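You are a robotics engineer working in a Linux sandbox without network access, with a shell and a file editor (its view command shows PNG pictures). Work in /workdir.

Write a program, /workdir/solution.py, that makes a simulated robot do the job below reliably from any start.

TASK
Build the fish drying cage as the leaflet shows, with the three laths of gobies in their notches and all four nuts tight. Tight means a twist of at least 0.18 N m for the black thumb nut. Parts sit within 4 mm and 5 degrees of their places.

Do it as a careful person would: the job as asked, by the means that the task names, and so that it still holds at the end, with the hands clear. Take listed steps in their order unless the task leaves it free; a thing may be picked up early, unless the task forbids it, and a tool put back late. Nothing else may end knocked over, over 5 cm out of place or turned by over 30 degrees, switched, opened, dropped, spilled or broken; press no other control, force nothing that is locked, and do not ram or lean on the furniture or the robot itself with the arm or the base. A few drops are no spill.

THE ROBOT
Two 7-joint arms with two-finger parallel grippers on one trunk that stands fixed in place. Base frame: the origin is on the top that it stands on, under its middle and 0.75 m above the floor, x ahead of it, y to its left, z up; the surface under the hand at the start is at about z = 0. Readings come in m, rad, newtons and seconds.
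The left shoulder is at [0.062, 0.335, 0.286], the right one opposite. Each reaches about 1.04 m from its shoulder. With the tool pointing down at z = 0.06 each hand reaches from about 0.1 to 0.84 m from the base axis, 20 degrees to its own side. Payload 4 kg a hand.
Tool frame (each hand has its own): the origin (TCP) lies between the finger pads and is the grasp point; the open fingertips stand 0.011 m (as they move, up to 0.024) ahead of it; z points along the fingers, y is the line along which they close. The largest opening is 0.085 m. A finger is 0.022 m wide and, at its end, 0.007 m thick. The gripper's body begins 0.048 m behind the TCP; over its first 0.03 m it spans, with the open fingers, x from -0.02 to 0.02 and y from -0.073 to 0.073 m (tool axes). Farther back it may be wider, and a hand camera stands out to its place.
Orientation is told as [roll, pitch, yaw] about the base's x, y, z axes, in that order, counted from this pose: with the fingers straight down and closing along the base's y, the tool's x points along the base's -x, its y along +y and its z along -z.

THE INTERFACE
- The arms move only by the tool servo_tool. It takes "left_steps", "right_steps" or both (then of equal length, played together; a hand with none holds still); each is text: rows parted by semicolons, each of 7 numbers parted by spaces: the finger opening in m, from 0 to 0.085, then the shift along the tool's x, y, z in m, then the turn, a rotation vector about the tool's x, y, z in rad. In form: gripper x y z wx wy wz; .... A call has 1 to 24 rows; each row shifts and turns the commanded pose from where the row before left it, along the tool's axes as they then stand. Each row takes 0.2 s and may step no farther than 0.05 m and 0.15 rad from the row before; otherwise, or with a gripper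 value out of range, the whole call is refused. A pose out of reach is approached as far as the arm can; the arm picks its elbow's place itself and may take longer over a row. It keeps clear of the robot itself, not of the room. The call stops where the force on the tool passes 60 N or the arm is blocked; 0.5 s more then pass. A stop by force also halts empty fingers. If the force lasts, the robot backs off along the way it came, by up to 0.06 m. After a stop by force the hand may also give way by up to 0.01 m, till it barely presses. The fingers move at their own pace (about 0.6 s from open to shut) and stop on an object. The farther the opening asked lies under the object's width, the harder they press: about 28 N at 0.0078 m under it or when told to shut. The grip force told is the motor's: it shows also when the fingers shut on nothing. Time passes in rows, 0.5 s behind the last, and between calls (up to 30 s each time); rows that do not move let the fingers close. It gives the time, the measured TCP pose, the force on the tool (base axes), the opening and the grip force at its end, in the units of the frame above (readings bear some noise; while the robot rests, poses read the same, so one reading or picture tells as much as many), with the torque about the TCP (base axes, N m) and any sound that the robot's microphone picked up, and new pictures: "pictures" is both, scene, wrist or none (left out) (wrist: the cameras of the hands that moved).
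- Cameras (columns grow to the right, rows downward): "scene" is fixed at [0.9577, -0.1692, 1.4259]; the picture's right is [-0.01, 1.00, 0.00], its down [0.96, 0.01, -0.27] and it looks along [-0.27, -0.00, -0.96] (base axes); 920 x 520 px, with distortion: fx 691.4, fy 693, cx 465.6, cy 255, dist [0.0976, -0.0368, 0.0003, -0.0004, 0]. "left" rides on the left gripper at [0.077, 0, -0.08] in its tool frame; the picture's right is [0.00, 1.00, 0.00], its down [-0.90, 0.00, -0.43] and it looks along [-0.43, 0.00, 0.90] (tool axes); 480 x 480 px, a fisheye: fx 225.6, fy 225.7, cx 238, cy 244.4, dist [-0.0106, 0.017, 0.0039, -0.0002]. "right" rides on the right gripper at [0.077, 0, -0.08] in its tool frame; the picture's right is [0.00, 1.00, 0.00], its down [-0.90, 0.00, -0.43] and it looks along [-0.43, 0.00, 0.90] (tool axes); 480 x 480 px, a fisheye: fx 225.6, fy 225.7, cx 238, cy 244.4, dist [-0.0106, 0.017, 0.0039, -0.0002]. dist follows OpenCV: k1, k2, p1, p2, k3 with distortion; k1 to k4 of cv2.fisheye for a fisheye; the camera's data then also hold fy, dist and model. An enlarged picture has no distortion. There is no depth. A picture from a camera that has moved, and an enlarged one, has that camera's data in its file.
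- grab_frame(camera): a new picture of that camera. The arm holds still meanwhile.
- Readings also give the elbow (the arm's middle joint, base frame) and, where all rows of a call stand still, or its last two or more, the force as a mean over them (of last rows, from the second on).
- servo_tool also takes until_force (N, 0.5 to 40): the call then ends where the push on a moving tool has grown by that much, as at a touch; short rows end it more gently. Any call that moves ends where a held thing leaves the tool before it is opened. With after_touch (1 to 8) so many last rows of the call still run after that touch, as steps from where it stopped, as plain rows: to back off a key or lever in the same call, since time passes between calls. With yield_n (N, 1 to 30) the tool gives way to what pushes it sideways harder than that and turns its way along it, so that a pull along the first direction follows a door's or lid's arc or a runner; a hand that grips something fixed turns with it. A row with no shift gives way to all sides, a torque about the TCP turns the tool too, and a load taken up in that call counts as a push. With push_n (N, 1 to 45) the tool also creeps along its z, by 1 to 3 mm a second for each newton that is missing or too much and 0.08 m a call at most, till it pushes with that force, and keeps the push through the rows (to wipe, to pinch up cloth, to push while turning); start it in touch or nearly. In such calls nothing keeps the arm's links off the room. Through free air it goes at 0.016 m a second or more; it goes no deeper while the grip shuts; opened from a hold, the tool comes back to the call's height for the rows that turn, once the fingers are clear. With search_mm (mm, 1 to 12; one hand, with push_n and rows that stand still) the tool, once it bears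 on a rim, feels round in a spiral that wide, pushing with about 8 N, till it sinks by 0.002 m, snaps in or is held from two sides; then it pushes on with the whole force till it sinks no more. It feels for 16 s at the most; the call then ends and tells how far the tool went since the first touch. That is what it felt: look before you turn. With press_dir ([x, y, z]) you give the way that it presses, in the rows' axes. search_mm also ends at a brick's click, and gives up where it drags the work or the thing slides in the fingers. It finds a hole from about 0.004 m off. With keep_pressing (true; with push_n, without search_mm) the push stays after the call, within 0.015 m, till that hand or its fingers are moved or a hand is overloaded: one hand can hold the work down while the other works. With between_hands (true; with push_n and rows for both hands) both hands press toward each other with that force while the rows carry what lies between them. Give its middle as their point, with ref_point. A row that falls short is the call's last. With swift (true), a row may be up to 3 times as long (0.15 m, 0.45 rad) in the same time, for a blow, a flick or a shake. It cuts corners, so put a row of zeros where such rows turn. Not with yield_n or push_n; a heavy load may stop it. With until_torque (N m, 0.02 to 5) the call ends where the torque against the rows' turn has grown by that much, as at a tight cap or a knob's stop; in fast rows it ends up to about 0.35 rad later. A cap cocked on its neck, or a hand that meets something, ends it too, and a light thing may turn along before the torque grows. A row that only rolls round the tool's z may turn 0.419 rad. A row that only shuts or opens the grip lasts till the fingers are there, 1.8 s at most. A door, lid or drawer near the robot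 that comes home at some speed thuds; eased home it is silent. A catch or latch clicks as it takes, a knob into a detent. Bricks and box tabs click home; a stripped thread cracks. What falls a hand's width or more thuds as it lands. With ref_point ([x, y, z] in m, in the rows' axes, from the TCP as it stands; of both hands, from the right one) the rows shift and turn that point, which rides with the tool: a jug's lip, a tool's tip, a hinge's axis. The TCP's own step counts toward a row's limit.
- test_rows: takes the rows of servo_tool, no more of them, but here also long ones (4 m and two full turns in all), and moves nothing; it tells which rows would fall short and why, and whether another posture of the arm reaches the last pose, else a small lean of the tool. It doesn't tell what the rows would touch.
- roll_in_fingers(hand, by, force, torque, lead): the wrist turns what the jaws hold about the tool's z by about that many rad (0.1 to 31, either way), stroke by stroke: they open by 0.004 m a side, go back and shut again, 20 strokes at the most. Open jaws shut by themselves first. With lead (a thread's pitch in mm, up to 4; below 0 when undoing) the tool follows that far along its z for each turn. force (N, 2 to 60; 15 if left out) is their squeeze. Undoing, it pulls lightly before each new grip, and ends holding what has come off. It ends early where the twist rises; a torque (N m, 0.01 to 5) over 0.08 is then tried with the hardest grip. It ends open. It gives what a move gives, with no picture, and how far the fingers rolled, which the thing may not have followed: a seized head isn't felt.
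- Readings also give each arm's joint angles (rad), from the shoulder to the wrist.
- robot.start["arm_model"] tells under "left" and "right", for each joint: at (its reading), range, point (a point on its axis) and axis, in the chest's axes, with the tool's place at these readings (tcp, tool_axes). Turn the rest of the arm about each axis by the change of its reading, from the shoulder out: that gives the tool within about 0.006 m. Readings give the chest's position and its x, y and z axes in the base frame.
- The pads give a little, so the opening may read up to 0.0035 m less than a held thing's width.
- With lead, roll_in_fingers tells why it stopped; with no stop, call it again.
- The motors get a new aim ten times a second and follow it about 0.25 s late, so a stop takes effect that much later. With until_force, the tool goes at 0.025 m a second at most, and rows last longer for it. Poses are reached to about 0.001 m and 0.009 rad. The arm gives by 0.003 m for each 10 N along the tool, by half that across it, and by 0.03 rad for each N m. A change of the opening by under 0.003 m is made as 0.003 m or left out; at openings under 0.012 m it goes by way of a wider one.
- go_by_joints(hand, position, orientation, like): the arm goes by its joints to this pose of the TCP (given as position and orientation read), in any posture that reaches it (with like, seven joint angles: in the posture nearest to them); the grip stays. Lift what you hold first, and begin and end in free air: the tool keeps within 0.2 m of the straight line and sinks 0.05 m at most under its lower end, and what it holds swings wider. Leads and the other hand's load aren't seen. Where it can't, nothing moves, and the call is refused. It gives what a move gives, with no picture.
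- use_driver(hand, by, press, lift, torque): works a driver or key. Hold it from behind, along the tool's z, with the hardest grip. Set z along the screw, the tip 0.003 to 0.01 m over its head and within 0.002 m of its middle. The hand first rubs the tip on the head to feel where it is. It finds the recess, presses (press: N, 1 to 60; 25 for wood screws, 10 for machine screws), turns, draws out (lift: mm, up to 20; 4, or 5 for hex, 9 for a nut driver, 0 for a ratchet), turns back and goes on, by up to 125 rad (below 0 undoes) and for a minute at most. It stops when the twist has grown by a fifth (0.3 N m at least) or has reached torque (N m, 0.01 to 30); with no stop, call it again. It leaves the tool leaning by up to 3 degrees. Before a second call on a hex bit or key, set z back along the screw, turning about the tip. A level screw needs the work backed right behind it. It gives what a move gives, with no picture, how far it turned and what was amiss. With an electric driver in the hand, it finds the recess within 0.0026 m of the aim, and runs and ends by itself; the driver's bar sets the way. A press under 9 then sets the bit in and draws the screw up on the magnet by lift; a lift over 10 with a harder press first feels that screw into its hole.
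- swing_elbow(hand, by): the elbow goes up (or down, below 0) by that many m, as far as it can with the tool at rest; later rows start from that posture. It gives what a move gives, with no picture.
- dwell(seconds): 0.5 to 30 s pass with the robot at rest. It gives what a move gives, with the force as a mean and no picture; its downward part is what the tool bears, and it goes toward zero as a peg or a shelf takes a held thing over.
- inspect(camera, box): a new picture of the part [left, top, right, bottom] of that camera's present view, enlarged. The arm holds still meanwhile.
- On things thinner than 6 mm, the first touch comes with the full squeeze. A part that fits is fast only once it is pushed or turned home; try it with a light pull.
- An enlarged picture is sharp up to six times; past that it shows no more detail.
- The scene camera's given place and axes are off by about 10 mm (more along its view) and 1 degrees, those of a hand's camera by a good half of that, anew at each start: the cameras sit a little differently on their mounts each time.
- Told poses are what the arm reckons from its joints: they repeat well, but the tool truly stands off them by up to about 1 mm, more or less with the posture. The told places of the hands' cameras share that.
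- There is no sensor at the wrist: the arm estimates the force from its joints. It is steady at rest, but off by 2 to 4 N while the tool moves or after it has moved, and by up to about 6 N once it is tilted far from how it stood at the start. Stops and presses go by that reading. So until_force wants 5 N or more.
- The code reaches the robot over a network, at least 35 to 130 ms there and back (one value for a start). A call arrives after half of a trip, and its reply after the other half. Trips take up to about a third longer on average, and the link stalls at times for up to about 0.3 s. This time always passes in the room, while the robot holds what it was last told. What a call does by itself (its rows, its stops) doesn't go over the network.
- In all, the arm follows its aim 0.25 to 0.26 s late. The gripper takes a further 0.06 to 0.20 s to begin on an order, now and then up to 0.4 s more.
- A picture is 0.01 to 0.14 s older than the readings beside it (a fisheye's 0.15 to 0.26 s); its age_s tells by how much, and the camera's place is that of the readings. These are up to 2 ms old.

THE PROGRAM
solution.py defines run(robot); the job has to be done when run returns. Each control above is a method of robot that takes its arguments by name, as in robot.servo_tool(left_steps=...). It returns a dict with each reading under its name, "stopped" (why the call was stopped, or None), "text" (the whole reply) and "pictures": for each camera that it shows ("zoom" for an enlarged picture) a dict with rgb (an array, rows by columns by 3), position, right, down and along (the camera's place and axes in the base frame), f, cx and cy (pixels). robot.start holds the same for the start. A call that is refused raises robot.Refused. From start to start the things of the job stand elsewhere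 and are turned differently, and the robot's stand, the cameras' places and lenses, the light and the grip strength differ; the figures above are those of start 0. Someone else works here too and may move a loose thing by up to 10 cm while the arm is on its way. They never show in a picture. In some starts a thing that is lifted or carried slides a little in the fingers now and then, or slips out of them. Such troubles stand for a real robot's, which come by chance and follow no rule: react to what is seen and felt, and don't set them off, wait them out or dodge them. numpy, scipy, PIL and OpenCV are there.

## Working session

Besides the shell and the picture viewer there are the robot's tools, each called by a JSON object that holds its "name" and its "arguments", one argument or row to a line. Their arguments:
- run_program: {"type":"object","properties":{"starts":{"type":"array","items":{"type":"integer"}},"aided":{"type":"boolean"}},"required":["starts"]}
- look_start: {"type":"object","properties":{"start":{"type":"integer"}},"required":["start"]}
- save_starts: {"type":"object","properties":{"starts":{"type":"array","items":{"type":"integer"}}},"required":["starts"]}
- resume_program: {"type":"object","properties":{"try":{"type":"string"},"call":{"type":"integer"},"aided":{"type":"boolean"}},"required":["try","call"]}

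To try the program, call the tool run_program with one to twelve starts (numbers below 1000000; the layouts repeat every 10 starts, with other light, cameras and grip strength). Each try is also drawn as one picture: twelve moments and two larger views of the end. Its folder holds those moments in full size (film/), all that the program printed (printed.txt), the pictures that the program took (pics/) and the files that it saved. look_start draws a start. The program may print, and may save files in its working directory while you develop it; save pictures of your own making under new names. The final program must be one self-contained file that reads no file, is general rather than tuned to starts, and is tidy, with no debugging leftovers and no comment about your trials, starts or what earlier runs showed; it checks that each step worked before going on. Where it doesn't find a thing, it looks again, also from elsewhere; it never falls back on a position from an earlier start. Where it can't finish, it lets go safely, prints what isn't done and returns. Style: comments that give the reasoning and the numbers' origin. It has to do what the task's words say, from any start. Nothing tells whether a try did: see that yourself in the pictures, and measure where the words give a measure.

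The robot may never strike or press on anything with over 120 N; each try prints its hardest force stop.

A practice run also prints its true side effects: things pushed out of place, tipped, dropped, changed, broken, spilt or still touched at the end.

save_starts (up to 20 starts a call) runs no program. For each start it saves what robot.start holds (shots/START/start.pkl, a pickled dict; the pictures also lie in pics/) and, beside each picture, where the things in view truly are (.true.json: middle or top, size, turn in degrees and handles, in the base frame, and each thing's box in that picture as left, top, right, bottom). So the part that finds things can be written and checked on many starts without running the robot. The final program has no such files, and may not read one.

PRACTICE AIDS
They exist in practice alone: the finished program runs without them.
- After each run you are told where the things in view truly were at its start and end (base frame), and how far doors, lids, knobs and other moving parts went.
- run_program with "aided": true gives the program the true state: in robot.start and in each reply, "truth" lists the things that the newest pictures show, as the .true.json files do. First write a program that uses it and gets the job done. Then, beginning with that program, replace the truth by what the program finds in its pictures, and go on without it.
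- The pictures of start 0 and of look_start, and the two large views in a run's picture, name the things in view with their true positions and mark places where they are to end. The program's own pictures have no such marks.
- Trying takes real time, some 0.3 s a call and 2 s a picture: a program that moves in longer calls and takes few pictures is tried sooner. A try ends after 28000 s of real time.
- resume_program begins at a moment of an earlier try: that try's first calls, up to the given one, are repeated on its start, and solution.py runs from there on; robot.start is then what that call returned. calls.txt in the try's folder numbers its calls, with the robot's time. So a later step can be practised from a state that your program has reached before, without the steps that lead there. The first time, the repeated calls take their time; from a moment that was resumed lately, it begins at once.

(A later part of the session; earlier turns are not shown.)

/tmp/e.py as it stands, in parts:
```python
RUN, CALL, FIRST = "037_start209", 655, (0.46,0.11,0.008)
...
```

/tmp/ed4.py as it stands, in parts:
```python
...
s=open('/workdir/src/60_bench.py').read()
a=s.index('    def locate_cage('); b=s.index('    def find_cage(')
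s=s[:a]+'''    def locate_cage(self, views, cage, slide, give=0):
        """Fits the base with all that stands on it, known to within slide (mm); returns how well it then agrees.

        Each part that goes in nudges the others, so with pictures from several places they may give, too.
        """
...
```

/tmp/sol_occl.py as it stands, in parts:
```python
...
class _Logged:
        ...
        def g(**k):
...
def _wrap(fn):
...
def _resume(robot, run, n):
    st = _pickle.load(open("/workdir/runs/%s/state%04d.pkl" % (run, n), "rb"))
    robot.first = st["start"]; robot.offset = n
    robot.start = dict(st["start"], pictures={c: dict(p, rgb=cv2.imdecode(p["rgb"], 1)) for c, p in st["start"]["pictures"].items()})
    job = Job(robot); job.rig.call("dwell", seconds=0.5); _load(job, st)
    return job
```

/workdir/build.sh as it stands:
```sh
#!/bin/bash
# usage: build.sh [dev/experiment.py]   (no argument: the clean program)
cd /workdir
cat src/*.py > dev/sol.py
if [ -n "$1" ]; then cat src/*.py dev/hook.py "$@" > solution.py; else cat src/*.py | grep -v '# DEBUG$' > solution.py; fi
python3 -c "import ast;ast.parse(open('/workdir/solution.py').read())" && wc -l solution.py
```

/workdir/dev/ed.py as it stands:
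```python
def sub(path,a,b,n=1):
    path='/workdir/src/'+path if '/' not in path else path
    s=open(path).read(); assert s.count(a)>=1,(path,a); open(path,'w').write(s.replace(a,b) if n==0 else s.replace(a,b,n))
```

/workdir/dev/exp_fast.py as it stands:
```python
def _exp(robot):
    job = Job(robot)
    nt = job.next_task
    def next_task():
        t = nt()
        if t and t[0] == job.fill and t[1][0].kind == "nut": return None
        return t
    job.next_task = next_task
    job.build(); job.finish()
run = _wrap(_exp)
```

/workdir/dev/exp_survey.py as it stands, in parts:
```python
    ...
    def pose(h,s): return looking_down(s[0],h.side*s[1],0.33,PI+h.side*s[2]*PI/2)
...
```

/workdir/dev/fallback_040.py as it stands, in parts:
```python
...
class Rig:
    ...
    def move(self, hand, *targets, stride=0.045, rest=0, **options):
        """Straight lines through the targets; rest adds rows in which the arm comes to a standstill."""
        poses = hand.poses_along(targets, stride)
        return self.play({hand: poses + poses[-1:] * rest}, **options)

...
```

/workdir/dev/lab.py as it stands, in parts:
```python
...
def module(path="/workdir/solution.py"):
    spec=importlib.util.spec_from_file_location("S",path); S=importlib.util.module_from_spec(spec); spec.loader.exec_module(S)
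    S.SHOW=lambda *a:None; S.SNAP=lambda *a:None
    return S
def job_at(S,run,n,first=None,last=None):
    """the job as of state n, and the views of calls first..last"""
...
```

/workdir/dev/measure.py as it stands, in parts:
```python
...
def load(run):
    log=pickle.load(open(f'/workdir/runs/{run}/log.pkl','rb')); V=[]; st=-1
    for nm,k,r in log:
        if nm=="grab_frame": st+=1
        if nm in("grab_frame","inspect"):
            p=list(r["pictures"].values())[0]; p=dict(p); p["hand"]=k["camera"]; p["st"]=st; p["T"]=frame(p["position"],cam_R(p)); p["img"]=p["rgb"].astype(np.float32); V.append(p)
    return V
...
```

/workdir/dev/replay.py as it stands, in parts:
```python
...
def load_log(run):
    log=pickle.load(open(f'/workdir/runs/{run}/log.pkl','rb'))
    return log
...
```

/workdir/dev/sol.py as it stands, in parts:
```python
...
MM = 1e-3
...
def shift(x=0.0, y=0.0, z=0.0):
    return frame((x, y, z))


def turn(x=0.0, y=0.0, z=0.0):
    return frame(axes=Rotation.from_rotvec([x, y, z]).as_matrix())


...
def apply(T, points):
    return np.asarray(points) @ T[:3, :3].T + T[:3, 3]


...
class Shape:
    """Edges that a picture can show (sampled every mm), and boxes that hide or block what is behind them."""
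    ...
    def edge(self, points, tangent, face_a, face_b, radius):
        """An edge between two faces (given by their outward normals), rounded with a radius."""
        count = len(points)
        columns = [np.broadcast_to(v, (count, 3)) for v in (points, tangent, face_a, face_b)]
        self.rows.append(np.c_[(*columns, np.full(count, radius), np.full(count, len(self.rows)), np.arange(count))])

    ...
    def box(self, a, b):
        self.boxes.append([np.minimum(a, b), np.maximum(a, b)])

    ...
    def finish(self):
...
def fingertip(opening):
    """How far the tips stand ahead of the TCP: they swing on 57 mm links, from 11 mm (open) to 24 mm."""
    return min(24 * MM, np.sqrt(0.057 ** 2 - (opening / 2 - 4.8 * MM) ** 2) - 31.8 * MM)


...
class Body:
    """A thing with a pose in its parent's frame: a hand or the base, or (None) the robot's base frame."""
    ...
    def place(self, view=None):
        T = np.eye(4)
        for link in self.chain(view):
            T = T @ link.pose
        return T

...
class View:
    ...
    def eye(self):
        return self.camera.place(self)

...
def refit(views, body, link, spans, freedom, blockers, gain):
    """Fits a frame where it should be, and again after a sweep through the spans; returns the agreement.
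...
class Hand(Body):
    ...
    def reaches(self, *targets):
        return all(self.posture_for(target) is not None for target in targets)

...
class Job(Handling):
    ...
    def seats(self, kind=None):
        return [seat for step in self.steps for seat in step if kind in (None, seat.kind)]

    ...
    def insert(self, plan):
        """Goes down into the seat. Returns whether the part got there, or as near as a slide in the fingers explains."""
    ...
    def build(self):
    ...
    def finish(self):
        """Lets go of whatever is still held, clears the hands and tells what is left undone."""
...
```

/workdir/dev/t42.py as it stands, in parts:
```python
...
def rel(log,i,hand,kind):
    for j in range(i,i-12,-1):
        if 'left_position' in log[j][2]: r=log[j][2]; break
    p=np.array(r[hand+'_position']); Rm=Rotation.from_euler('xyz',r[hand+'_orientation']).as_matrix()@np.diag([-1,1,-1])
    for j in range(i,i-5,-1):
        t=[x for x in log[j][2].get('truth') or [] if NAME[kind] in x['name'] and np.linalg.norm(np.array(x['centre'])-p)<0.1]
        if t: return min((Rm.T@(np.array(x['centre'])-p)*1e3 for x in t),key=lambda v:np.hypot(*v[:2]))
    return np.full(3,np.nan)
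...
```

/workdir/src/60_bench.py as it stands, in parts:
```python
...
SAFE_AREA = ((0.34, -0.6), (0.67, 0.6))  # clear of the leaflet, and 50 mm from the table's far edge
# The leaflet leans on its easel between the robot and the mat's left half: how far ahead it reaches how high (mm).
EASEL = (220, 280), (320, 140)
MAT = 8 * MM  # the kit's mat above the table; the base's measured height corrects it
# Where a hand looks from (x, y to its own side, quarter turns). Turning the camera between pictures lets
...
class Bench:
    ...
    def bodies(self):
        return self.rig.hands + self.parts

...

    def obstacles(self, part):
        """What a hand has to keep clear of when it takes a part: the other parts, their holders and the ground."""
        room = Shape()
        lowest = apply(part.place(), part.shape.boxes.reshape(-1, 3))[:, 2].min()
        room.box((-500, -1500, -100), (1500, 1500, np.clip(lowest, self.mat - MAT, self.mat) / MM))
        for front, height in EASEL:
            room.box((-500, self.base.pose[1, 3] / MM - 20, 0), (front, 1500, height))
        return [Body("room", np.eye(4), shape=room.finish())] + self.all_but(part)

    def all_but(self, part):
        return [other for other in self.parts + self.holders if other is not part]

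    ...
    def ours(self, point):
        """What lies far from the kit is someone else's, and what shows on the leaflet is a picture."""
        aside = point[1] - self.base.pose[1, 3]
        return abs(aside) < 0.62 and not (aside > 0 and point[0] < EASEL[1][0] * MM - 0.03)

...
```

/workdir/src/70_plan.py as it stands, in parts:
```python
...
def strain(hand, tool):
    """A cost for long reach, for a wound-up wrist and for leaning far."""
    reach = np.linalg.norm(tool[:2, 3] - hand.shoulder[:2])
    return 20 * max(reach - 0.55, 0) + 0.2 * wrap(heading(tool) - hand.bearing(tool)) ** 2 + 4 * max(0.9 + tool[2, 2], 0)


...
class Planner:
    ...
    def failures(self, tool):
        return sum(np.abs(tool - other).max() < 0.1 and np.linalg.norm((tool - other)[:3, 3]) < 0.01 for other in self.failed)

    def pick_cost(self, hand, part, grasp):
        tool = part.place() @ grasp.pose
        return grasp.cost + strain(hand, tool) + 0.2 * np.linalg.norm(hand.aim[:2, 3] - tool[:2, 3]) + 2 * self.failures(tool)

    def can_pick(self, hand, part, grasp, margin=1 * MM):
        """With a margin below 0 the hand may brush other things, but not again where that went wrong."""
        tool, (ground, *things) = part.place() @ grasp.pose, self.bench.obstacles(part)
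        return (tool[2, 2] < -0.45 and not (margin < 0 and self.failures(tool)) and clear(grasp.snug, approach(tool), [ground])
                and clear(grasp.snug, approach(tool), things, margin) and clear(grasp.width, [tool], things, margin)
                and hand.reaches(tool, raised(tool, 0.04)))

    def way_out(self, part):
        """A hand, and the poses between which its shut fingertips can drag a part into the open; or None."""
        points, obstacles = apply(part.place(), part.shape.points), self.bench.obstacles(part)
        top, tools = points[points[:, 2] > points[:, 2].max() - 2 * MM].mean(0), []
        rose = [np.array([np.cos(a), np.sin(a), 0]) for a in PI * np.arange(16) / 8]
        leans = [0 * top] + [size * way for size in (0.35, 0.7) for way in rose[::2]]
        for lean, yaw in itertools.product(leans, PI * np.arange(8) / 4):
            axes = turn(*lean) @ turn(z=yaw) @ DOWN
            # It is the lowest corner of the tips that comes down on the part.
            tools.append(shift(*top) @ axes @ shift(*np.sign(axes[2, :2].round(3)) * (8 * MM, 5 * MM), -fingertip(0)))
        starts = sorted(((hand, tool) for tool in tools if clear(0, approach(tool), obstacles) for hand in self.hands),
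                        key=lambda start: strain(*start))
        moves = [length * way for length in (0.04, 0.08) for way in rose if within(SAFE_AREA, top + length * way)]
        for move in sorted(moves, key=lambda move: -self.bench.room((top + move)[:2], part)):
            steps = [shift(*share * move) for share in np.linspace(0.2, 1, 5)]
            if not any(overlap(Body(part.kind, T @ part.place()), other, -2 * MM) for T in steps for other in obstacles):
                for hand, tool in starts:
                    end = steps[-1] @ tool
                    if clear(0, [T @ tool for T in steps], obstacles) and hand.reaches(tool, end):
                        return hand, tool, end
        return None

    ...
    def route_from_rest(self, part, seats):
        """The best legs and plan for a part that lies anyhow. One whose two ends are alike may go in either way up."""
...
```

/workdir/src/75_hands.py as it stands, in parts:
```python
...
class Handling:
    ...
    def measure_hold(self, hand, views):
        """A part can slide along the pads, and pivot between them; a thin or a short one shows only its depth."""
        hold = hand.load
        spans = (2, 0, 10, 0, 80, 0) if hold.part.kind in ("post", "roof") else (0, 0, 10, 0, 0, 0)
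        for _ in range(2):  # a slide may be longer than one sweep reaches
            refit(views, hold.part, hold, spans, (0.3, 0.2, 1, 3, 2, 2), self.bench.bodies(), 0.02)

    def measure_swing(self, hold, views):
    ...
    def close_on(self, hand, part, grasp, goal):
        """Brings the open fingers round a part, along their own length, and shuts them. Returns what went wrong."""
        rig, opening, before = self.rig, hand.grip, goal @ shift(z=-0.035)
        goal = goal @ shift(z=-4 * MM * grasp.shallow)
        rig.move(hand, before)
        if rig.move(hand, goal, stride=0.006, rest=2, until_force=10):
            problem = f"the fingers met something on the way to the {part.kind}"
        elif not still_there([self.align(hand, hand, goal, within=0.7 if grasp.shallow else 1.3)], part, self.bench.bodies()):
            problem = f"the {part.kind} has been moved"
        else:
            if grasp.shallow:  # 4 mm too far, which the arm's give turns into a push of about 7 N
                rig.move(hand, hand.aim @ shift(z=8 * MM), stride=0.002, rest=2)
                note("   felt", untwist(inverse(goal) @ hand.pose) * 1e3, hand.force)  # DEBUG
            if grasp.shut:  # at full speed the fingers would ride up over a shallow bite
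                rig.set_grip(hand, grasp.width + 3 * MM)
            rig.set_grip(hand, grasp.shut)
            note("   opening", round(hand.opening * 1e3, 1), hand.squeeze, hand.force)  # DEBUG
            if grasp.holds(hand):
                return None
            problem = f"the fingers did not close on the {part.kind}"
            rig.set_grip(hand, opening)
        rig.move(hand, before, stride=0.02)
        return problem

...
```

```bash
cd /workdir && python - <<'EOF'
import numpy as np
R=[l.split() for f in('dev/h41.txt','dev/h39.txt') for l in open(f) if ' true ' in l]
for k in('post','short','long','lath','roof'):
    A=np.array([r[4:] for r in R if r[2]==k],float); t=A[:,0]
    print(k,len(A),'share0',np.percentile(A[:,1],[0,5,50]),'err0',np.nanpercentile(A[:,2]-t,[0,5,50,95,100]).round(1))
    bad=np.abs(A[:,4]-A[:,2])>4
    print('   +18 start ends elsewhere',bad.sum(),'share diff',np.sort((A[:,3]-A[:,1])[bad])[-5:].round(2))
    bad=np.abs(A[:,6]-A[:,2])>4
    print('   16 short start ends elsewhere',bad.sum(),'their shares',np.sort(A[bad,5]).round(2)[-8:], 'true shares', A[bad,1][np.argsort(A[bad,5])][-8:])
for r in R:
    if float(r[4])>8 or abs(float(r[4])-float(r[6]))>3.5: print(*r)
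EOF
```

```text
post 100 share0 [0.72 0.93 0.99] err0 [-18.6  -1.   -0.5   0.2   0.8]
   +18 start ends elsewhere 15 share diff [-0.19 -0.19 -0.17 -0.14  0.18]
   16 short start ends elsewhere 67 their shares [0.91 0.91 0.92 0.93 0.93 0.93 0.93 0.94] true shares [0.98 0.97 0.96 0.99 0.99 0.99 0.99 0.99]
short 48 share0 [0.86  0.911 0.99 ] err0 [-4.9 -2.6 -0.8  0.7  0.9]
   +18 start ends elsewhere 2 share diff [-0.35 -0.11]
   16 short start ends elsewhere 2 their shares [0.74 0.86] true shares [0.96 0.98]
long 48 share0 [0.74   0.9235 0.99  ] err0 [-23.   -0.7   0.3   0.9   1.2]
   +18 start ends elsewhere 8 share diff [-0.2  -0.17 -0.1  -0.1   0.23]
   16 short start ends elsewhere 5 their shares [0.74 0.82 0.92 0.93 0.96] true shares [0.74 0.97 0.92 0.94 1.  ]
lath 75 share0 [0.82  0.917 0.99 ] err0 [-4.4 -1.   0.2  1.4  7. ]
   +18 start ends elsewhere 40 share diff [0.02 0.02 0.02 0.03 0.03]
   16 short start ends elsewhere 8 their shares [0.66 0.7  0.97 0.97 0.99 0.99 0.99 0.99] true shares [1.   1.   0.99 0.99 0.97 0.98 0.98 0.98]
roof 24 share0 [0.94 0.95 0.96] err0 [-0.8 -0.8 -0.4  0.2  0.3]
   +18 start ends elsewhere 0 share diff []
   16 short start ends elsewhere 1 their shares [0.5] true shares [0.96]
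041_start320 533 lath true -0.3 0.99 6.70 1.00 5.51 1.00 5.34
041_start322 503 lath true 0.2 0.94 -4.20 0.89 5.05 0.94 -4.63
041_start323 191 post true 23.7 0.72 5.06 0.90 24.10 0.71 -25.67
041_start327 259 short true 5.4 0.97 0.53 0.98 4.12 0.97 -0.85
041_start329 290 short true 16.6 0.96 13.25 0.97 16.48 0.74 -3.65
041_start347 42 post true 10.3 0.99 9.97 0.99 10.07 0.99 9.84
037_start202 372 long true 21.8 0.74 -1.16 0.97 22.38 0.74 -7.09
039_start230 250 short true 19.5 0.98 19.10 0.98 18.88 0.86 -4.39
039_start230 485 lath true -0.3 0.99 5.83 0.99 4.39 0.97 -1.10
```

```bash
cd /workdir && python - <<'EOF'
import sys; sys.path.insert(0,'dev')
from ed import sub
sub('75_hands.py','''        hold = hand.load
        spans = (2, 0, 10, 0, 80, 0) if hold.part.kind in ("post", "roof") else (0, 0, 10, 0, 0, 0)
        for _ in range(2):  # a slide may be longer than one sweep reaches
            refit(views, hold.part, hold, spans, (0.3, 0.2, 1, 3, 2, 2), self.bench.bodies(), 0.02)
''','''        hold, first, results = hand.load, hand.load.pose, []
        spans = (2, 0, 10, 0, 80, 0) if hold.part.kind in ("post", "roof") else (0, 0, 10, 0, 0, 0)
        # A slide may use up most of a 32 mm bite, more than a sweep reaches. So the fit is also begun from far down,
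        # and believed there if clearly more of the outline agrees; a nut is too short for that.
        for depth, handicap in ((0, 0), (18 * MM, 0.08))[:1 if hold.part.kind == "nut" else 2]:
            hold.pose = first @ shift(z=depth)
            for _ in range(2):
                share = refit(views, hold.part, hold, spans, (0.3, 0.2, 1, 3, 2, 2), self.bench.bodies(), 0.02)
            results.append((share - handicap, hold.pose))
        hold.pose = max(results, key=lambda result: result[0])[1]
''')
sub('60_bench.py','''# The leaflet leans on its easel between the robot and the mat's left half: how far ahead it reaches how high (mm).
EASEL = (220, 280), (320, 140)
''','''# The leaflet, an A3 sheet, leans back on its easel between the robot and the mat's left half. These are the least
# and the most that its foot stands ahead (m), and its slant (rad), as triangulated in the hand cameras' pictures.
EASEL, SLANT = (0.29, 0.34), 0.52
''')
sub('60_bench.py','''    def obstacles(self, part):
        """What a hand has to keep clear of when it takes a part: the other parts, their holders and the ground."""
        room = Shape()
        lowest = apply(part.place(), part.shape.boxes.reshape(-1, 3))[:, 2].min()
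        room.box((-500, -1500, -100), (1500, 1500, np.clip(lowest, self.mat - MAT, self.mat) / MM))
        for front, height in EASEL:
            room.box((-500, self.base.pose[1, 3] / MM - 20, 0), (front, 1500, height))
        return [Body("room", np.eye(4), shape=room.finish())] + self.all_but(part)
''','''    def obstacles(self, part, tight=False):
        """What a hand has to keep clear of when it takes a part: the ground, the leaflet, other parts and their holders.

        The leaflet is taken to stand as near as it can, or in a tight spot where it does on average.
        """
        ground, sheet = Shape(), Shape()
        lowest = apply(part.place(), part.shape.boxes.reshape(-1, 3))[:, 2].min()
        ground.box((-500, -1500, -100), (1500, 1500, np.clip(lowest, self.mat - MAT, self.mat) / MM))
        sheet.box((-300, -20, -50), (0, 1500, 310))
        easel = shift(np.mean(EASEL) if tight else EASEL[1], self.base.pose[1, 3]) @ turn(y=-SLANT)
        return [Body("ground", np.eye(4), shape=ground.finish()), Body("leaflet", easel, shape=sheet.finish())] + self.all_but(part)
''')
sub('60_bench.py','point[0] < EASEL[1][0] * MM - 0.03','point[0] < EASEL[0]')
sub('70_plan.py','part.place() @ grasp.pose, self.bench.obstacles(part)','part.place() @ grasp.pose, self.bench.obstacles(part, tight=margin < 0)')
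sub('70_plan.py','part.shape.points), self.bench.obstacles(part)','part.shape.points), self.bench.obstacles(part, tight=True)')
sub('60_bench.py','''        return [Body("ground", np.eye(4), shape=ground.finish()), Body("leaflet", easel, shape=sheet.finish())] + self.all_but(part)
''','''        room = [Body("ground", np.eye(4), shape=ground.finish()), Body("leaflet", easel, shape=sheet.finish())]
        return room + self.all_but(part)
''')
EOF
awk 'length>130 && !/DEBUG/' src/*.py; ./build.sh dev/exp_fast.py; cat > dev/t40.py <<'EOF'
import sys; sys.path.insert(0,'/workdir/dev')
from lab import *
S=module(); np.set_printoptions(precision=1,suppress=True,linewidth=200)
job,V=job_at(S,'041_start323',292)
post=[p for p in job.bench.kit if p.strayed][0]
import time; t=time.time()
legs,plan=job.planner.route_from_rest(post,[s for s in job.seats('post') if not s.plan])
print([(h.name,(post.pose@g.pose)[:3,3]*1e3,(post.pose@g.pose)[:3,2],g.cost) for h,g in legs],round(time.time()-t,1))
w=job.planner.way_out(post); print('  drag',w and (w[0].name,w[1][:3,3]*1e3,w[2][:3,3]*1e3))
EOF
python dev/t40.py; cat dev/exp_res.py; cat dev/exp_res2.py
```

```text
2561 solution.py
[('left', array([ 351.7, -103.9,   26.5]), array([-0.,  0., -1.]), np.float64(0.4800000000000001)), ('right', array([347.9, -22. ,  11.6]), array([ 0., -1., -0.]), 0)] 1.5
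  drag ('right', array([348.5, -82. ,  49.2]), array([348.5, -42. ,  49.2]))
def _exp(robot):
    job = _resume(robot, RUN, CALL)
    job.build(); job.finish()
run = _wrap(_exp)
def _exp(robot):
    job = _resume(robot, RUN, CALL)
    job.bench.of_kind("roof")[0].first_place = np.array(FIRST)
    nt = job.next_task
    def next_task():
        t = nt()
        if t and t[0] == job.fill and t[1][0].kind == "nut": return None
        return t
    job.next_task = next_task
    job.build(); job.finish()
run = _wrap(_exp)
```

```bash
cd /workdir && cat > dev/exp_res3.py <<'EOF'
def _exp(robot):
    job = _resume(robot, RUN, CALL)
    nt = job.next_task
    def next_task():
        t = nt()
        if t and t[0] == job.fill and t[1][0].kind == UNTIL: return None
        return t
    job.next_task = next_task
    job.build(); job.finish()
run = _wrap(_exp)
EOF
printf 'RUN, CALL, UNTIL = "041_start323", 292, "short panel"\n' > dev/args.py && ./build.sh dev/args.py dev/exp_res3.py
```

```text
2562 solution.py
```

{"name": "resume_program", "arguments": {
  "try": "041_start323",
  "call": 292,
  "aided": true
}}

```text
start 323: the program ran to its end; ended at 974 s after 276 calls; force stops 0; side effects: none; picture: runs/042_start323/film.png
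truly, at the start (base frame, m): grooved post middle [0.608, -0.28, 0.076], turned 90.0 degrees; grooved post middle [0.608, -0.21, 0.076], turned 180.0 degrees; grooved post middle [0.608, -0.14, 0.076], turned 90.0 degrees; grooved post middle [0.608, -0.07, 0.076], turned 180.0 degrees; long gauze panel middle [0.423, -0.465, 0.074], turned 90.0 degrees; long gauze panel middle [0.498, -0.465, 0.074], turned 90.0 degrees; short gauze panel middle [0.572, -0.445, 0.075], turned 90.0 degrees; short gauze panel middle [0.647, -0.445, 0.075], turned 90.0 degrees; lath of gobies middle [0.675, 0.11, 0.07], turned 180.0 degrees; lath of gobies middle [0.63, 0.11, 0.07], turned 180.0 degrees; lath of gobies middle [0.585, 0.11, 0.07], turned 180.0 degrees; cage roof middle [0.46, 0.11, 0.025], turned 90.0 degrees; black thumb nut middle [0.67, -0.28, 0.016], turned 90.0 degrees; black thumb nut middle [0.67, -0.21, 0.016], turned 90.0 degrees; black thumb nut middle [0.67, -0.14, 0.016], turned 90.0 degrees; black thumb nut middle [0.67, -0.07, 0.016], turned 90.0 degrees
truly, at the end (base frame, m): grooved post middle [0.537, -0.275, 0.096], turned 90.0 degrees; grooved post middle [0.538, -0.075, 0.096], turned 180.0 degrees; grooved post middle [0.407, -0.275, 0.096], turned 0.0 degrees; grooved post middle [0.408, -0.075, 0.096], turned -90.0 degrees; long gauze panel middle [0.426, -0.465, 0.074], turned 90.0 degrees; long gauze panel middle [0.501, -0.465, 0.074], turned 90.0 degrees; short gauze panel middle [0.571, -0.445, 0.075], turned 90.0 degrees; short gauze panel middle [0.646, -0.445, 0.075], turned 90.0 degrees; lath of gobies middle [0.675, 0.11, 0.07], turned 180.0 degrees; lath of gobies middle [0.63, 0.11, 0.07], turned 180.0 degrees; lath of gobies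 middle [0.585, 0.11, 0.07], turned 180.0 degrees; cage roof middle [0.46, 0.11, 0.025], turned 90.0 degrees; black thumb nut middle [0.67, -0.28, 0.016], turned 90.0 degrees; black thumb nut middle [0.67, -0.21, 0.016], turned 90.0 degrees; black thumb nut middle [0.67, -0.14, 0.016], turned 90.0 degrees; black thumb nut middle [0.67, -0.07, 0.016], turned 90.0 degrees
Setback: the fingers met something on the way to the post
Setback: the fingers met something on the way to the post
Setback: the fingers met something on the way to the post
REFUSED go_by_joints it found no way there; nothing moved
REFUSED go_by_joints it found no way there; nothing moved
Not done: a short panel is missing; a short panel is missing; a long panel is missing; a long panel is missing; a lath is missing; a lath is missing; a lath is missing; a roof is missing; a nut is missing; a nut is missing; a nut is missing; a nut is missing
real s 530 cpu 129 {'dwell': 1, 'servo_tool': 291, 'grab_frame': 58, 'inspect': 43, 'swing_elbow': 4, 'go_by_joints': 8} calls 277
```

```bash
cd /workdir && grep -v "refit\|cands\|fits\|miss \[" runs/042_start323/notes.txt | cut -c1-260; python - <<'EOF'
import sys; sys.path.insert(0,'/workdir/dev')
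from replay import *
for i,(n,k,r) in enumerate(load_log('042_start323')):
    if r.get('stopped') and i<200:
        h='left' if 'left_steps' in k else 'right'
        print(i+292,h,r[h+'_position'],r[h+'_orientation'],r[h+'_force'],r[h+'_moment'],r[h+'_opening'])
EOF
```

```text
== state 293 t 452.8 fill
plan [('left', array([  15. ,    0. ,   45. ,  127.3,   -0. , -127.3]), 24.0), ('right', array([  0. ,   0. , 127. , 127.3, 127.3,  -0. ]), 24.0)]
#9 pick post left share 0.93 moved [-0.4 -0.1  1.8 -0.   5.6 -1. ] [ 353.4 -147.1   11.1]
   call 11 servo_tool STOP stopped in row 6 (left hand): touch | t: 471.2
SETBACK #12 the fingers met something on the way to the post
== state 306 t 474.9 recover
   elbow [ 130.4   28.1   84.8  174.4  -22.2  121.8 -218.2]
#32 guess post 0.89 [347.6 -14.3  12.9]
#48 close post 0.90 (array([350.6, -81.7,  12.5]), 90)
   base 0.87 [ 472.7 -175.6   27.6] 1571
== state 356 t 578.2 fill
plan [('right', array([ 15.,   0.,  45.,  -0., -90.,  -0.]), 24.0), ('left', array([   0.,   -0.,  127., -180.,    0.,    0.]), 24.0)]
#71 pick post right share 0.95 moved [ 0.   0.7  0.3 -1.2  2.8 -3.1] [ 354.3 -148.8   11.5]
   call 73 servo_tool STOP stopped in row 9 (right hand): touch | t: 600.8
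SETBACK #74 the fingers met something on the way to the post
== state 368 t 604.7 recover
#92 guess post 0.90 [ 353.9 -149.1   12.1]
   elbow [ 43.5  25.7 -41.  171.4  10.5 119.6 236. ]
#110 close post 0.89 (array([350.8, -81.6,  12.5]), 90)
   base 0.88 [ 472.7 -175.6   27.6] 1571
== state 418 t 707.2 fill
plan [('right', array([  0. ,  15. ,  20. ,  69.3,  69.3, -69.3]), 24.0), ('left', array([   0.,   -0.,  127., -180.,    0.,    0.]), 24.0)]
#132 pick post right share 0.94 moved [ 0.8  1.  -0.2  0.7 -1.4  1.3] [348.4 -13.9  12.5]
   call 134 servo_tool STOP stopped in row 9 (right hand): touch | t: 726.5
SETBACK #135 the fingers met something on the way to the post
== state 429 t 730.3 recover
#153 guess post 0.91 [ 353.9 -149.1   12. ]
   elbow [ 22.9  30.  -69.5 170.3  20.2 121.3 225.8]
#171 close post 0.89 (array([350.8, -81.7,  12.5]), 90)
   elbow [ 20.1  31.1 -74.2 170.3  22.3 121.6 223.6]
   base 0.88 [ 472.7 -175.6   27.6] 1571
== state 481 t 831.4 fill
plan [('left', array([  15. ,    0. ,   20. ,  127.3,   -0. , -127.3]), 24.0), ('right', array([  0. ,   0. , 127. , 127.3, 127.3,  -0. ]), 24.0)]
#196 pick post left share 0.95 moved [-0.2 -0.3  1.6 -5.2 -2.7 -0.2] [ 353.5 -147.5   11.3]
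   there 0.68 125
   opening 24.0 26.5 [ 6.4  5.3 25.3]
#209    held share 0.96 [ -1.4   0.    5.2   0.  -10.3   0. ] -> [ -0.2   0.    5.2   2.3 -10.1  -1.1]
#222 meeting shares [np.float64(0.92)]
#222    hold [  0.2   0.3   4.   13.5 -10.8  -5.4]
#226    taker share 0.96 [  1.3   1.    3.9  13.6 -10.   -2.5]
   there 0.68 148
   opening 24.0 26.4 [-1.5 -0.4  2.1]
#234    held share 0.98 [-0.3  0.   0.8  0.   2.6  0. ] -> [-0.1  0.2  0.8  1.3  1.4  0.2]
#247 far share 0.99 [ 0.4  0.1  0.6  0.3 -2.4  0.6] [ 0.9 -1.6 -0.3]
   base 0.87 [ 471.8 -175.    27.6] 1573
   base 0.87 [ 471.8 -174.9   27.6] 1573
#255    peck False [ 0.1  0.5 -8.5  0.3 -2.7 -1.6] [-0.6 -1.7  1.5]
   home False [ 0.2  0.6 -0.  -1.7 -2.7 -1.6] [-0.6 -2.2  4.6]
== state 557 t 959.7 inspect
   base 0.92 [ 472.1 -175.    27.4] 1573
#273    placed post share 0.98 [ 0.2 -0.2  0.1 -0.2 -2.6  1.6]
cwd /workdir/runs/042_start323
303 left [0.3575, -0.1046, 0.0471] [0.007, -0.004, 1.627] [1.1, 0.1, 1.6] [0.19, 0.3, 0.08] 0.0308
365 right [0.3549, -0.105, 0.0314] [0.01, 0.002, -1.531] [-2.3, -1.3, 3.5] [0.08, -0.26, -0.11] 0.0304
426 right [0.3507, -0.0342, 0.0313] [0.004, 0.0, -1.527] [-0.7, -2.2, 2.4] [0.3, 0.07, 0.11] 0.0316
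```

```bash
cd /workdir && python - <<'EOF'
import sys; sys.path.insert(0,'dev')
from ed import sub
sub('70_plan.py','''        tool = part.place() @ grasp.pose
        return grasp.cost + strain(hand, tool) + 0.2 * np.linalg.norm(hand.aim[:2, 3] - tool[:2, 3]) + 2 * self.failures(tool)
''','''        """Fingertips that go down beside a part on the bare table may meet the mat's edge."""
        tool = part.place() @ grasp.pose
        risk = 2 * self.failures(tool) + (apply(tool, (0, 0, fingertip(grasp.width)))[2] < self.bench.mat)
        return grasp.cost + strain(hand, tool) + 0.2 * np.linalg.norm(hand.aim[:2, 3] - tool[:2, 3]) + risk
''')
from replay import *
for i,(n,k,r) in enumerate(load_log('042_start323')[:14]):
    if 'left_position' in r: print(i,n,r['left_position'],r['left_orientation'],r['left_force'],np.round(np.degrees(r['left_joint angles'])))
EOF
printf 'RUN, CALL, UNTIL = "041_start323", 211, "short panel"\n' > dev/args.py && ./build.sh dev/args.py dev/exp_res3.py && python dev/t40.py
```

```text
0 start [0.4189, 0.58, 0.3299] [0.005, -0.003, -3.129] [0.3, -1.8, -1.6] [-38.  18.  -3.  81.   1.  82.  33.]
1 dwell [0.4189, 0.58, 0.3298] [0.005, -0.003, -3.129] [0.3, -1.8, -1.6] [-38.  18.  -3.  81.   1.  82.  33.]
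2 servo_tool [0.4189, 0.58, 0.3299] [0.005, -0.003, -3.129] [0.3, -1.8, -1.7] [-38.  18.  -3.  81.   1.  82.  33.]
3 servo_tool [0.2941, -0.0288, 0.2529] [0.002, 0.002, 1.632] [-1.8, 0.4, -0.3] [ 26.  25. -44.  92.  18.  70.  12.]
7 servo_tool [0.3575, -0.106, 0.0795] [0.002, 0.002, 1.632] [-0.4, 0.2, 0.8] [ 36.  49. -35.  86.  32.  55.   7.]
10 servo_tool [0.3578, -0.1052, 0.0645] [0.007, -0.005, 1.625] [0.0, -0.8, 0.0] [ 36.  50. -34.  86.  32.  54.   7.]
11 servo_tool [0.3575, -0.1046, 0.0471] [0.007, -0.004, 1.627] [1.1, 0.1, 1.6] [ 36.  52. -33.  87.  33.  52.   6.]
12 servo_tool [0.3515, -0.1021, 0.0609] [0.0, -0.009, 1.618] [0.5, 0.8, -0.9] [ 37.  50. -34.  88.  32.  53.   6.]
13 servo_tool [0.3512, -0.1016, 0.3306] [-0.001, -0.005, 1.618] [0.1, 0.8, -2.5] [ 36.  35. -41.  61.  22.  91.  16.]
2564 solution.py
[('left', array([ 351.7, -103.9,   32.5]), array([-0.,  0., -1.]), np.float64(0.98)), ('right', array([347.9, -22. ,  11.6]), array([ 0., -1., -0.]), 0)] 1.6
  drag ('right', array([348.5, -82. ,  49.2]), array([348.5, -42. ,  49.2]))
```

{"name": "resume_program", "arguments": {
  "try": "041_start323",
  "call": 211,
  "aided": true
}}

```text
start 323: the program ran to its end; ended at 324 s after 33 calls; force stops 0; side effects: none; picture: runs/043_start323/film.png
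truly, at the start (base frame, m): grooved post middle [0.608, -0.28, 0.076], turned 90.0 degrees; grooved post middle [0.608, -0.21, 0.076], turned 180.0 degrees; grooved post middle [0.608, -0.14, 0.076], turned 90.0 degrees; grooved post middle [0.608, -0.07, 0.076], turned 180.0 degrees; long gauze panel middle [0.423, -0.465, 0.074], turned 90.0 degrees; long gauze panel middle [0.498, -0.465, 0.074], turned 90.0 degrees; short gauze panel middle [0.572, -0.445, 0.075], turned 90.0 degrees; short gauze panel middle [0.647, -0.445, 0.075], turned 90.0 degrees; lath of gobies middle [0.675, 0.11, 0.07], turned 180.0 degrees; lath of gobies middle [0.63, 0.11, 0.07], turned 180.0 degrees; lath of gobies middle [0.585, 0.11, 0.07], turned 180.0 degrees; cage roof middle [0.46, 0.11, 0.025], turned 90.0 degrees; black thumb nut middle [0.67, -0.28, 0.016], turned 90.0 degrees; black thumb nut middle [0.67, -0.21, 0.016], turned 90.0 degrees; black thumb nut middle [0.67, -0.14, 0.016], turned 90.0 degrees; black thumb nut middle [0.67, -0.07, 0.016], turned 90.0 degrees
truly, at the end (base frame, m): grooved post middle [0.537, -0.275, 0.096], turned 90.0 degrees; grooved post middle [0.538, -0.075, 0.096], turned 180.0 degrees; grooved post middle [0.407, -0.274, 0.096], turned 0.0 degrees; grooved post middle [0.407, -0.075, 0.096], turned -90.0 degrees; long gauze panel middle [0.426, -0.465, 0.074], turned 90.0 degrees; long gauze panel middle [0.501, -0.465, 0.074], turned 90.0 degrees; short gauze panel middle [0.571, -0.445, 0.075], turned 90.0 degrees; short gauze panel middle [0.646, -0.445, 0.075], turned 90.0 degrees; lath of gobies middle [0.675, 0.11, 0.07], turned 180.0 degrees; lath of gobies middle [0.63, 0.11, 0.07], turned 180.0 degrees; lath of gobies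 middle [0.585, 0.11, 0.07], turned 180.0 degrees; cage roof middle [0.46, 0.11, 0.025], turned 90.0 degrees; black thumb nut middle [0.67, -0.28, 0.016], turned 90.0 degrees; black thumb nut middle [0.67, -0.21, 0.016], turned 90.0 degrees; black thumb nut middle [0.67, -0.14, 0.016], turned 90.0 degrees; black thumb nut middle [0.67, -0.07, 0.016], turned 90.0 degrees
Not done: a short panel is missing; a short panel is missing; a long panel is missing; a long panel is missing; a lath is missing; a lath is missing; a lath is missing; a roof is missing; a nut is missing; a nut is missing; a nut is missing; a nut is missing
real s 68 cpu 7 {'dwell': 1, 'servo_tool': 47, 'grab_frame': 9, 'inspect': 5} calls 34
```

```bash
cd /workdir && cut -c1-200 runs/043_start323/notes.txt | head -60
```

```text
== state 212 t 279.5 fill
plan 
   refit 0.71 0.71 [ 0.3  0.1  0.7 -6.   5.3  0.4] [ 0.3  0.1  0.9 -5.9  5.6  0.4]
   refit 0.70 0.70 [-0.1 -0.   0.1 -1.2  1.5  0.2] [-0.1 -0.   0.1 -1.2  1.5  0.2]
   refit 0.64 0.93 [-0.6  0.3  2.5 -2.  -0.7  1.3] [ -1.5   0.3   5.6   4.7 -37.    0.1]
   refit 0.93 0.93 [ 0.1  0.  -0.2  1.4 -0.1  0.7] [ 0.1  0.  -0.2  1.4 -0.1  0.7]
#6 far share 0.93 [  1.6   0.1  29.   -0.6 -35.9   0.6] [ 0.  -1.6  2. ]
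   base 0.87 [ 473.1 -175.4   27.6] 1571
   base 0.87 [ 473.1 -175.4   27.6] 1570
   miss [-0.4 -0.1  0.1  2.9  4.4 -0.2]
#12    peck False [-0.2 -0.1 -8.2  3.3  3.1 -1.5] [ 0.2 -0.8  0.5]
   miss [-0.3 -0.6 -0.   2.9  4.2 -0.3]
   miss [ 0.4 -0.6 -0.4  0.1 -0.7 -0.3]
   miss [ 0.1 -0.9 -0.1 -1.1 -1.4  0. ]
   home False [ 0.6 -0.5 -1.6 -0.7 -3.9 -0.3] [-1.2 -0.5  2.3]
== state 233 t 310.2 inspect
   base 0.87 [ 473.1 -175.    27.5] 1572
   refit 0.95 0.95 [ 0.1  0.1  0.2  1.1 -0.7 -0.8] [ 0.1  0.1  0.2  1.1 -0.7 -0.8]
#30    placed post share 0.95 [ 0.4 -0.2  0.2  3.7 -2.  -3.8]
cwd /workdir/runs/043_start323
```

```bash
cd /workdir && sed -n 110,247p src/50_arms.py; cat > dev/t43.py <<'EOF'
import sys; sys.path.insert(0,'/workdir/dev')
from replay import *
import glob,re
from scipy.spatial.transform import Rotation
np.set_printoptions(precision=1,suppress=True,linewidth=200)
for d in sorted(glob.glob('/workdir/runs/041*')):
    run=d.split('/')[-1]; log=load_log(run); out=[]
    for f in sorted(glob.glob(d+'/state*.pkl')):
        n=int(f[-8:-4]); st=pickle.load(open(f,'rb'))
        while 'left_position' not in log[n][2]: n-=1
        r=log[n][2]
        out.append([np.linalg.norm(np.array(r[h+'_position'])-a[:3,3])*1e3 for h,(c,a,g) in zip(('left','right'),st['hands'])]+[np.degrees((Rotation.from_euler('xyz',r[h+'_orientation'])*Rotation.from_euler('y',np.pi)*Rotation.from_matrix(a[:3,:3]).inv()).magnitude()) for h,(c,a,g) in zip(('left','right'),st['hands'])])
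    print(run,np.max(out,0),np.median(out,0))
    if '323' in run: print(np.array(out).T)
EOF
python dev/t43.py
```

```text
                yaw = yaws[0] + s * (yaws[1] - yaws[0])
                poses.append(shift(*(here[:3, 3] + s * way)) @ turn(z=yaw) @ leans[0] @ turn(*(s * lean)))
            here = target
        return poses

    def steps(self, poses):
        """servo_tool's text for these poses; the last of them becomes the aim."""
        rows = []
        for pose in poses:
            rows.append(" ".join(f"{v:.6f}" for v in (self.grip, *untwist(inverse(self.aim) @ pose))))
            self.aim = pose
        return "; ".join(rows)


class Rig:
    """The robot's calls, with the hands' state kept up to date."""

    def __init__(self, robot):
        self.robot = robot
        self.hands = [Hand(name, robot.start) for name in ("left", "right")]
        self.lenses = {hand: robot.start["pictures"][hand.name] for hand in self.hands}
        self.standing = {}

    def count(self):  # DEBUG
        return "#%d" % self.robot.__dict__.get("i", len(self.robot.log) - 1)  # DEBUG

    def other(self, hand):
        return self.hands[hand is self.hands[0]]

    def call(self, control, **arguments):
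        try:
            reply = getattr(self.robot, control)(**arguments)
        except self.robot.Refused as refusal:
            raise Trouble(f"{control} was refused: {refusal}") from refusal
        for hand in self.hands:
            if f"{hand.name}_position" in reply:
                hand.update(reply)
                self.standing.pop(hand, None)
        return reply

    def check(self, stopped):
        """Any stop but the touch that was asked for is trouble, and so is a hand that has lost its load."""
        for hand in self.hands:
            if hand.load and not hand.load.grasp.holds(hand):
                part, hand.grip, hand.load = hand.load.part, hand.load.grasp.opening, None
                part.lose()
                raise Trouble(f"the {part.kind} slipped out of the {hand.name} hand")
        if stopped and "as much as was asked" not in stopped:
            raise Trouble(stopped)

    def play(self, paths, **options):
        """Runs the hands through their poses together. Returns whether they met the touch that was asked for."""
        count = max(map(len, paths.values()))
        for first in range(0, count, 24):
            steps = {f"{hand.name}_steps": hand.steps((poses + poses[-1:] * count)[first:min(first + 24, count)])
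                     for hand, poses in paths.items()}
            reply = self.call("servo_tool", **steps, **options)
            stopped = reply["stopped"] or "out of reach" in reply["text"] and "a pose is out of reach"
            for hand in paths if stopped else ():
                hand.aim = hand.pose
            self.check(stopped)
            if stopped:
                return True
        return False

    def move(self, hand, *targets, stride=0.045, rest=0, **options):
        """Straight lines through the targets; rest adds rows in which the arm comes to a standstill."""
        poses = hand.poses_along(targets, stride)
        return self.play({hand: poses + poses[-1:] * rest}, **options)

    def travel(self, hand, target, height=EMPTY_CLEARANCE, rest=2):
        """Up to a safe height, across, and down."""
        up, over = (hand.within_reach(raised(T, max(height - T[2, 3], 0))) for T in (hand.aim, target))
        if abs(hand.joints[2]) > 0.9:  # left to itself the elbow sinks sideways, toward the things on the table
            self.move(hand, up)
            self.check(self.call("swing_elbow", hand=hand.name, by=0.3)["stopped"])
            note("   elbow", hand.joints * 100)  # DEBUG
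        # Empty fingers that lean far are set straight for a large turn, in which they might lean out of reach.
        turning = not hand.load and np.linalg.norm(untwist(inverse(up) @ over)[3:]) > 0.6
        straight = [hand.within_reach(straightened(T)) for T in (up, over) if turning and T[2, 2] > -0.88]
        self.move(hand, up, *straight, over, target, rest=rest)

    def park(self, hand):
        pose = looking_down(0.42, hand.side * 0.58, hand.lookout, PI)
        if np.linalg.norm(hand.aim[:3, 3] - pose[:3, 3]) > 0.01:
            self.travel(hand, pose, pose[2, 3] if hand.load else EMPTY_CLEARANCE, rest=0)

    def take_posture(self, hand, pose):
        """Goes by the joints, for turns that the wrist cannot follow in a straight line. Only for high up."""
        R, like = pose @ DOWN, hand.posture_for(pose)
        like = POSTURE if like is None else like
        yaw = np.arctan2(R[1, 0], R[0, 0])
        R = turn(z=-yaw) @ R
        orientation = [float(a) for a in (np.arctan2(-R[1, 2], R[1, 1]), np.arctan2(-R[2, 0], R[0, 0]), yaw)]
        try:
            reply = self.call("go_by_joints", hand=hand.name, position=pose[:3, 3].tolist(), orientation=orientation,
                              like=like.tolist())
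        except Trouble:  # it found no way; rows can trace the curve that turning all joints evenly would give
            self.move(hand, *[hand.forward(joints)[0] for joints in np.linspace(hand.joints, like, 12)[1:-1]], pose, rest=2)
            return
        hand.aim = hand.pose if reply["stopped"] else pose
        self.check(reply["stopped"])

    def press(self, hand, poses, force, **options):
        """Runs a hand through poses under a steady push; where it gets to becomes its aim."""
        self.play({hand: poses}, push_n=force, **options)
        hand.aim = hand.pose

    def set_grip(self, hand, opening):
        hand.grip = opening
        self.play({hand: [hand.aim]})
        self.play({hand: [hand.aim]})

    def view(self, hand, picture):
        # Joint readings come in steps of 0.1 degree; the camera's told place gives the tool's pose more finely.
        for each in self.hands:
            self.standing.setdefault(each, Body("hand", each.pose, shape=each.shape))
        hand.pose = self.standing[hand].pose = camera_frame(picture) @ inverse(hand.told)
        return View(picture, hand.camera, dict(self.standing))

    def look(self, hand):
        return self.view(hand, self.call("grab_frame", camera=hand.name)["pictures"][hand.name])

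    def zoom(self, hand, points, margin=6 * MM):
        """An enlarged picture of these points with a margin round them; None if they are out of sight."""
        whole = View(self.lenses[hand], hand.camera, {})
        points = np.atleast_2d(points)
        pixels = whole.project(points)
        pixels = pixels[whole.inside(pixels, 0)]
        if not len(pixels):
            return None
        low, high = pixels.min(0), pixels.max(0)
        distance = np.linalg.norm(points - whole.eye()[:3, 3], axis=1).min()
        half = np.clip((high - low).max() / 2 + whole.focal[0] * margin / distance, 35, 100)
        size = whole.rgb.shape[0]
        middle = np.clip((low + high) / 2, half, size - half)
        box = [int(v) for v in np.r_[middle - half, middle + half]]
        return self.view(hand, self.call("inspect", camera=hand.name, box=box)["pictures"]["zoom"])
041_start320 [1.8 3.2 0.4 0.7] [0.3 0.9 0.2 0.4]
041_start321 [4.6 1.6 0.8 0.4] [1.3 1.  0.4 0.3]
041_start322 [3.6 2.5 0.5 0.5] [1.4 0.8 0.4 0.3]
041_start323 [4.4 3.9 0.8 0.6] [1.  0.9 0.3 0.2]
[[0.3 0.2 0.4 0.2 0.4 0.2 0.3 0.2 2.6 0.4 4.4 1.1 1.1 1.1 1.1 1.1 1.1 1.  1.1]
 [0.5 0.9 0.6 1.2 0.9 1.5 1.  0.8 0.5 0.6 3.9 0.2 0.8 0.9 1.3 0.8 2.  2.  2.3]
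 [0.3 0.2 0.2 0.2 0.2 0.2 0.2 0.1 0.2 0.3 0.3 0.8 0.8 0.8 0.8 0.8 0.8 0.8 0.8]
 [0.2 0.  0.3 0.3 0.1 0.2 0.1 0.1 0.3 0.6 0.5 0.1 0.2 0.2 0.2 0.2 0.4 0.4 0.4]]
041_start324 [1.5 6.7 0.3 0.9] [0.5 1.5 0.2 0.5]
041_start325 [1.4 1.8 0.4 0.5] [0.9 0.8 0.2 0.2]
041_start326 [3.  3.3 0.6 0.4] [1.2 1.7 0.3 0.3]
041_start327 [2.6 3.4 0.4 0.5] [1.  2.1 0.3 0.4]
041_start328 [1.8 3.8 0.3 0.6] [0.6 1.1 0.2 0.3]
041_start329 [3.4 2.6 0.5 0.5] [0.5 0.9 0.1 0.2]
041_start337 [4.7 4.2 0.8 0.6] [1.6 1.7 0.4 0.5]
041_start347 [2.3 2.8 0.5 0.5] [1.2 1.4 0.2 0.2]
```

```bash
cd /workdir && python - <<'EOF'
import sys; sys.path.insert(0,'dev')
from ed import sub
sub('75_hands.py','''        goal = goal @ shift(z=-4 * MM * grasp.shallow)
        rig.move(hand, before)
''','''        goal = goal @ shift(z=-4 * MM * grasp.shallow)
        hand.aim = hand.pose  # rows are relative: over a long way, half a degree between the two adds up to several mm
        rig.move(hand, before)
''')
EOF
./build.sh dev/exp_fast.py && cat dev/fallback_040.py dev/hook.py > dev/old040.py && cat > dev/t44.py <<'EOF'
import sys; sys.path.insert(0,'/workdir/dev')
from lab import *
import replay, functools, time
replay.load_log=functools.lru_cache(1)(replay.load_log)
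A,B=module('/workdir/dev/old040.py'),module(); np.set_printoptions(precision=0,suppress=True,linewidth=200)
for S in A,B: S.note=lambda *a:None
seen=set(); k=int(sys.argv[1])
for d in sorted(glob.glob('/workdir/runs/0[1-4]*'))[k::2]:
    run=d.split('/')[-1]
    for f in sorted(glob.glob(d+'/state*.pkl')):
        try: st=pickle.load(open(f,'rb'))
        except Exception: continue
        if any(st.get('loads',[1])): continue
        seated={v[1] for s in st['seats'] for v in s if v}
        for i,p in enumerate(st['parts']):
            if len(p)>3 and p[3] and not p[2] and i not in seated and p[1][2,3]<0.15:
                key=(run,p[0],tuple((p[1][:2,3]*30).round()))
                if key in seen: continue
                seen.add(key); out=[]
                for S in A,B:
                    try:
                        job,_=job_at(S,run,int(f[-8:-4])); part=job.bench.kit[i]; mid=S.apply(part.pose,part.shape.middle)*1e3
                        legs,plan=job.planner.route_from_rest(part,[s for s in job.seats(part.kind) if not s.plan])
                        out.append('%s %d %.2f %s'%(legs[0][0].name,len(legs),legs[0][1].cost,(part.pose@legs[0][1].pose)[:3,3]*1e3) if plan else 'NONE drag=%s'%bool(job.planner.way_out(part)))
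                    except Exception as e: out.append('err '+repr(e)[:40])
                print('same' if out[0]==out[1] else 'DIFF',run,f[-8:-4],p[0],mid,*(out if out[0]!=out[1] else out[:1]),sep=' | ',flush=True)
EOF
(OMP_NUM_THREADS=1 timeout 240 python dev/t44.py 0 > dev/p0.txt 2>&1 &); OMP_NUM_THREADS=1 timeout 240 python dev/t44.py 1 > dev/p1.txt 2>&1; sleep 8; cat dev/p0.txt dev/p1.txt | grep -c same; cat dev/p0.txt dev/p1.txt | grep -v "^same"; cat dev/p0.txt dev/p1.txt | grep "^same" | grep "NONE\|err"
```

```text
2564 solution.py
84
DIFF | 019_start84 | 0187 | post | [ 354. -312.   18.] | left 2 0.68 [ 313. -287.   29.] | left 2 1.18 [ 312. -287.   35.]
DIFF | 041_start323 | 0292 | post | [351. -81.  12.] | NONE drag=False | left 2 0.98 [ 352. -104.   33.]
same | 017_start62 | 0931 | long panel | [ 506. -264.   73.] | NONE drag=False
same | 023_start109 | 0189 | post | [ 505. -352.   20.] | NONE drag=False
same | 023_start109 | 0290 | post | [ 504. -352.   20.] | NONE drag=False
same | 030_start104 | 0350 | short panel | [ 504. -352.   20.] | err KeyError('left')
same | 030_start104 | 0404 | short panel | [ 504. -352.   20.] | err KeyError('left')
same | 030_start104 | 0627 | short panel | [ 504. -352.   20.] | err KeyError('left')
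same | 032_start106 | 0431 | long panel | [ 504. -352.   20.] | err KeyError('left')
same | 038_start209 | 0746 | roof | [693. 110.  70.] | err KeyError('left')
same | 042_start323 | 0293 | post | [693. 110.  70.] | err KeyError('left')
same | 022_start99 | 0861 | nut | [ 597. -124.   16.] | err KeyError('left')
same | 022_start99 | 0914 | nut | [ 597. -124.   16.] | err KeyError('left')
same | 023_start105 | 0154 | post | [524. -27.  24.] | NONE drag=True
```

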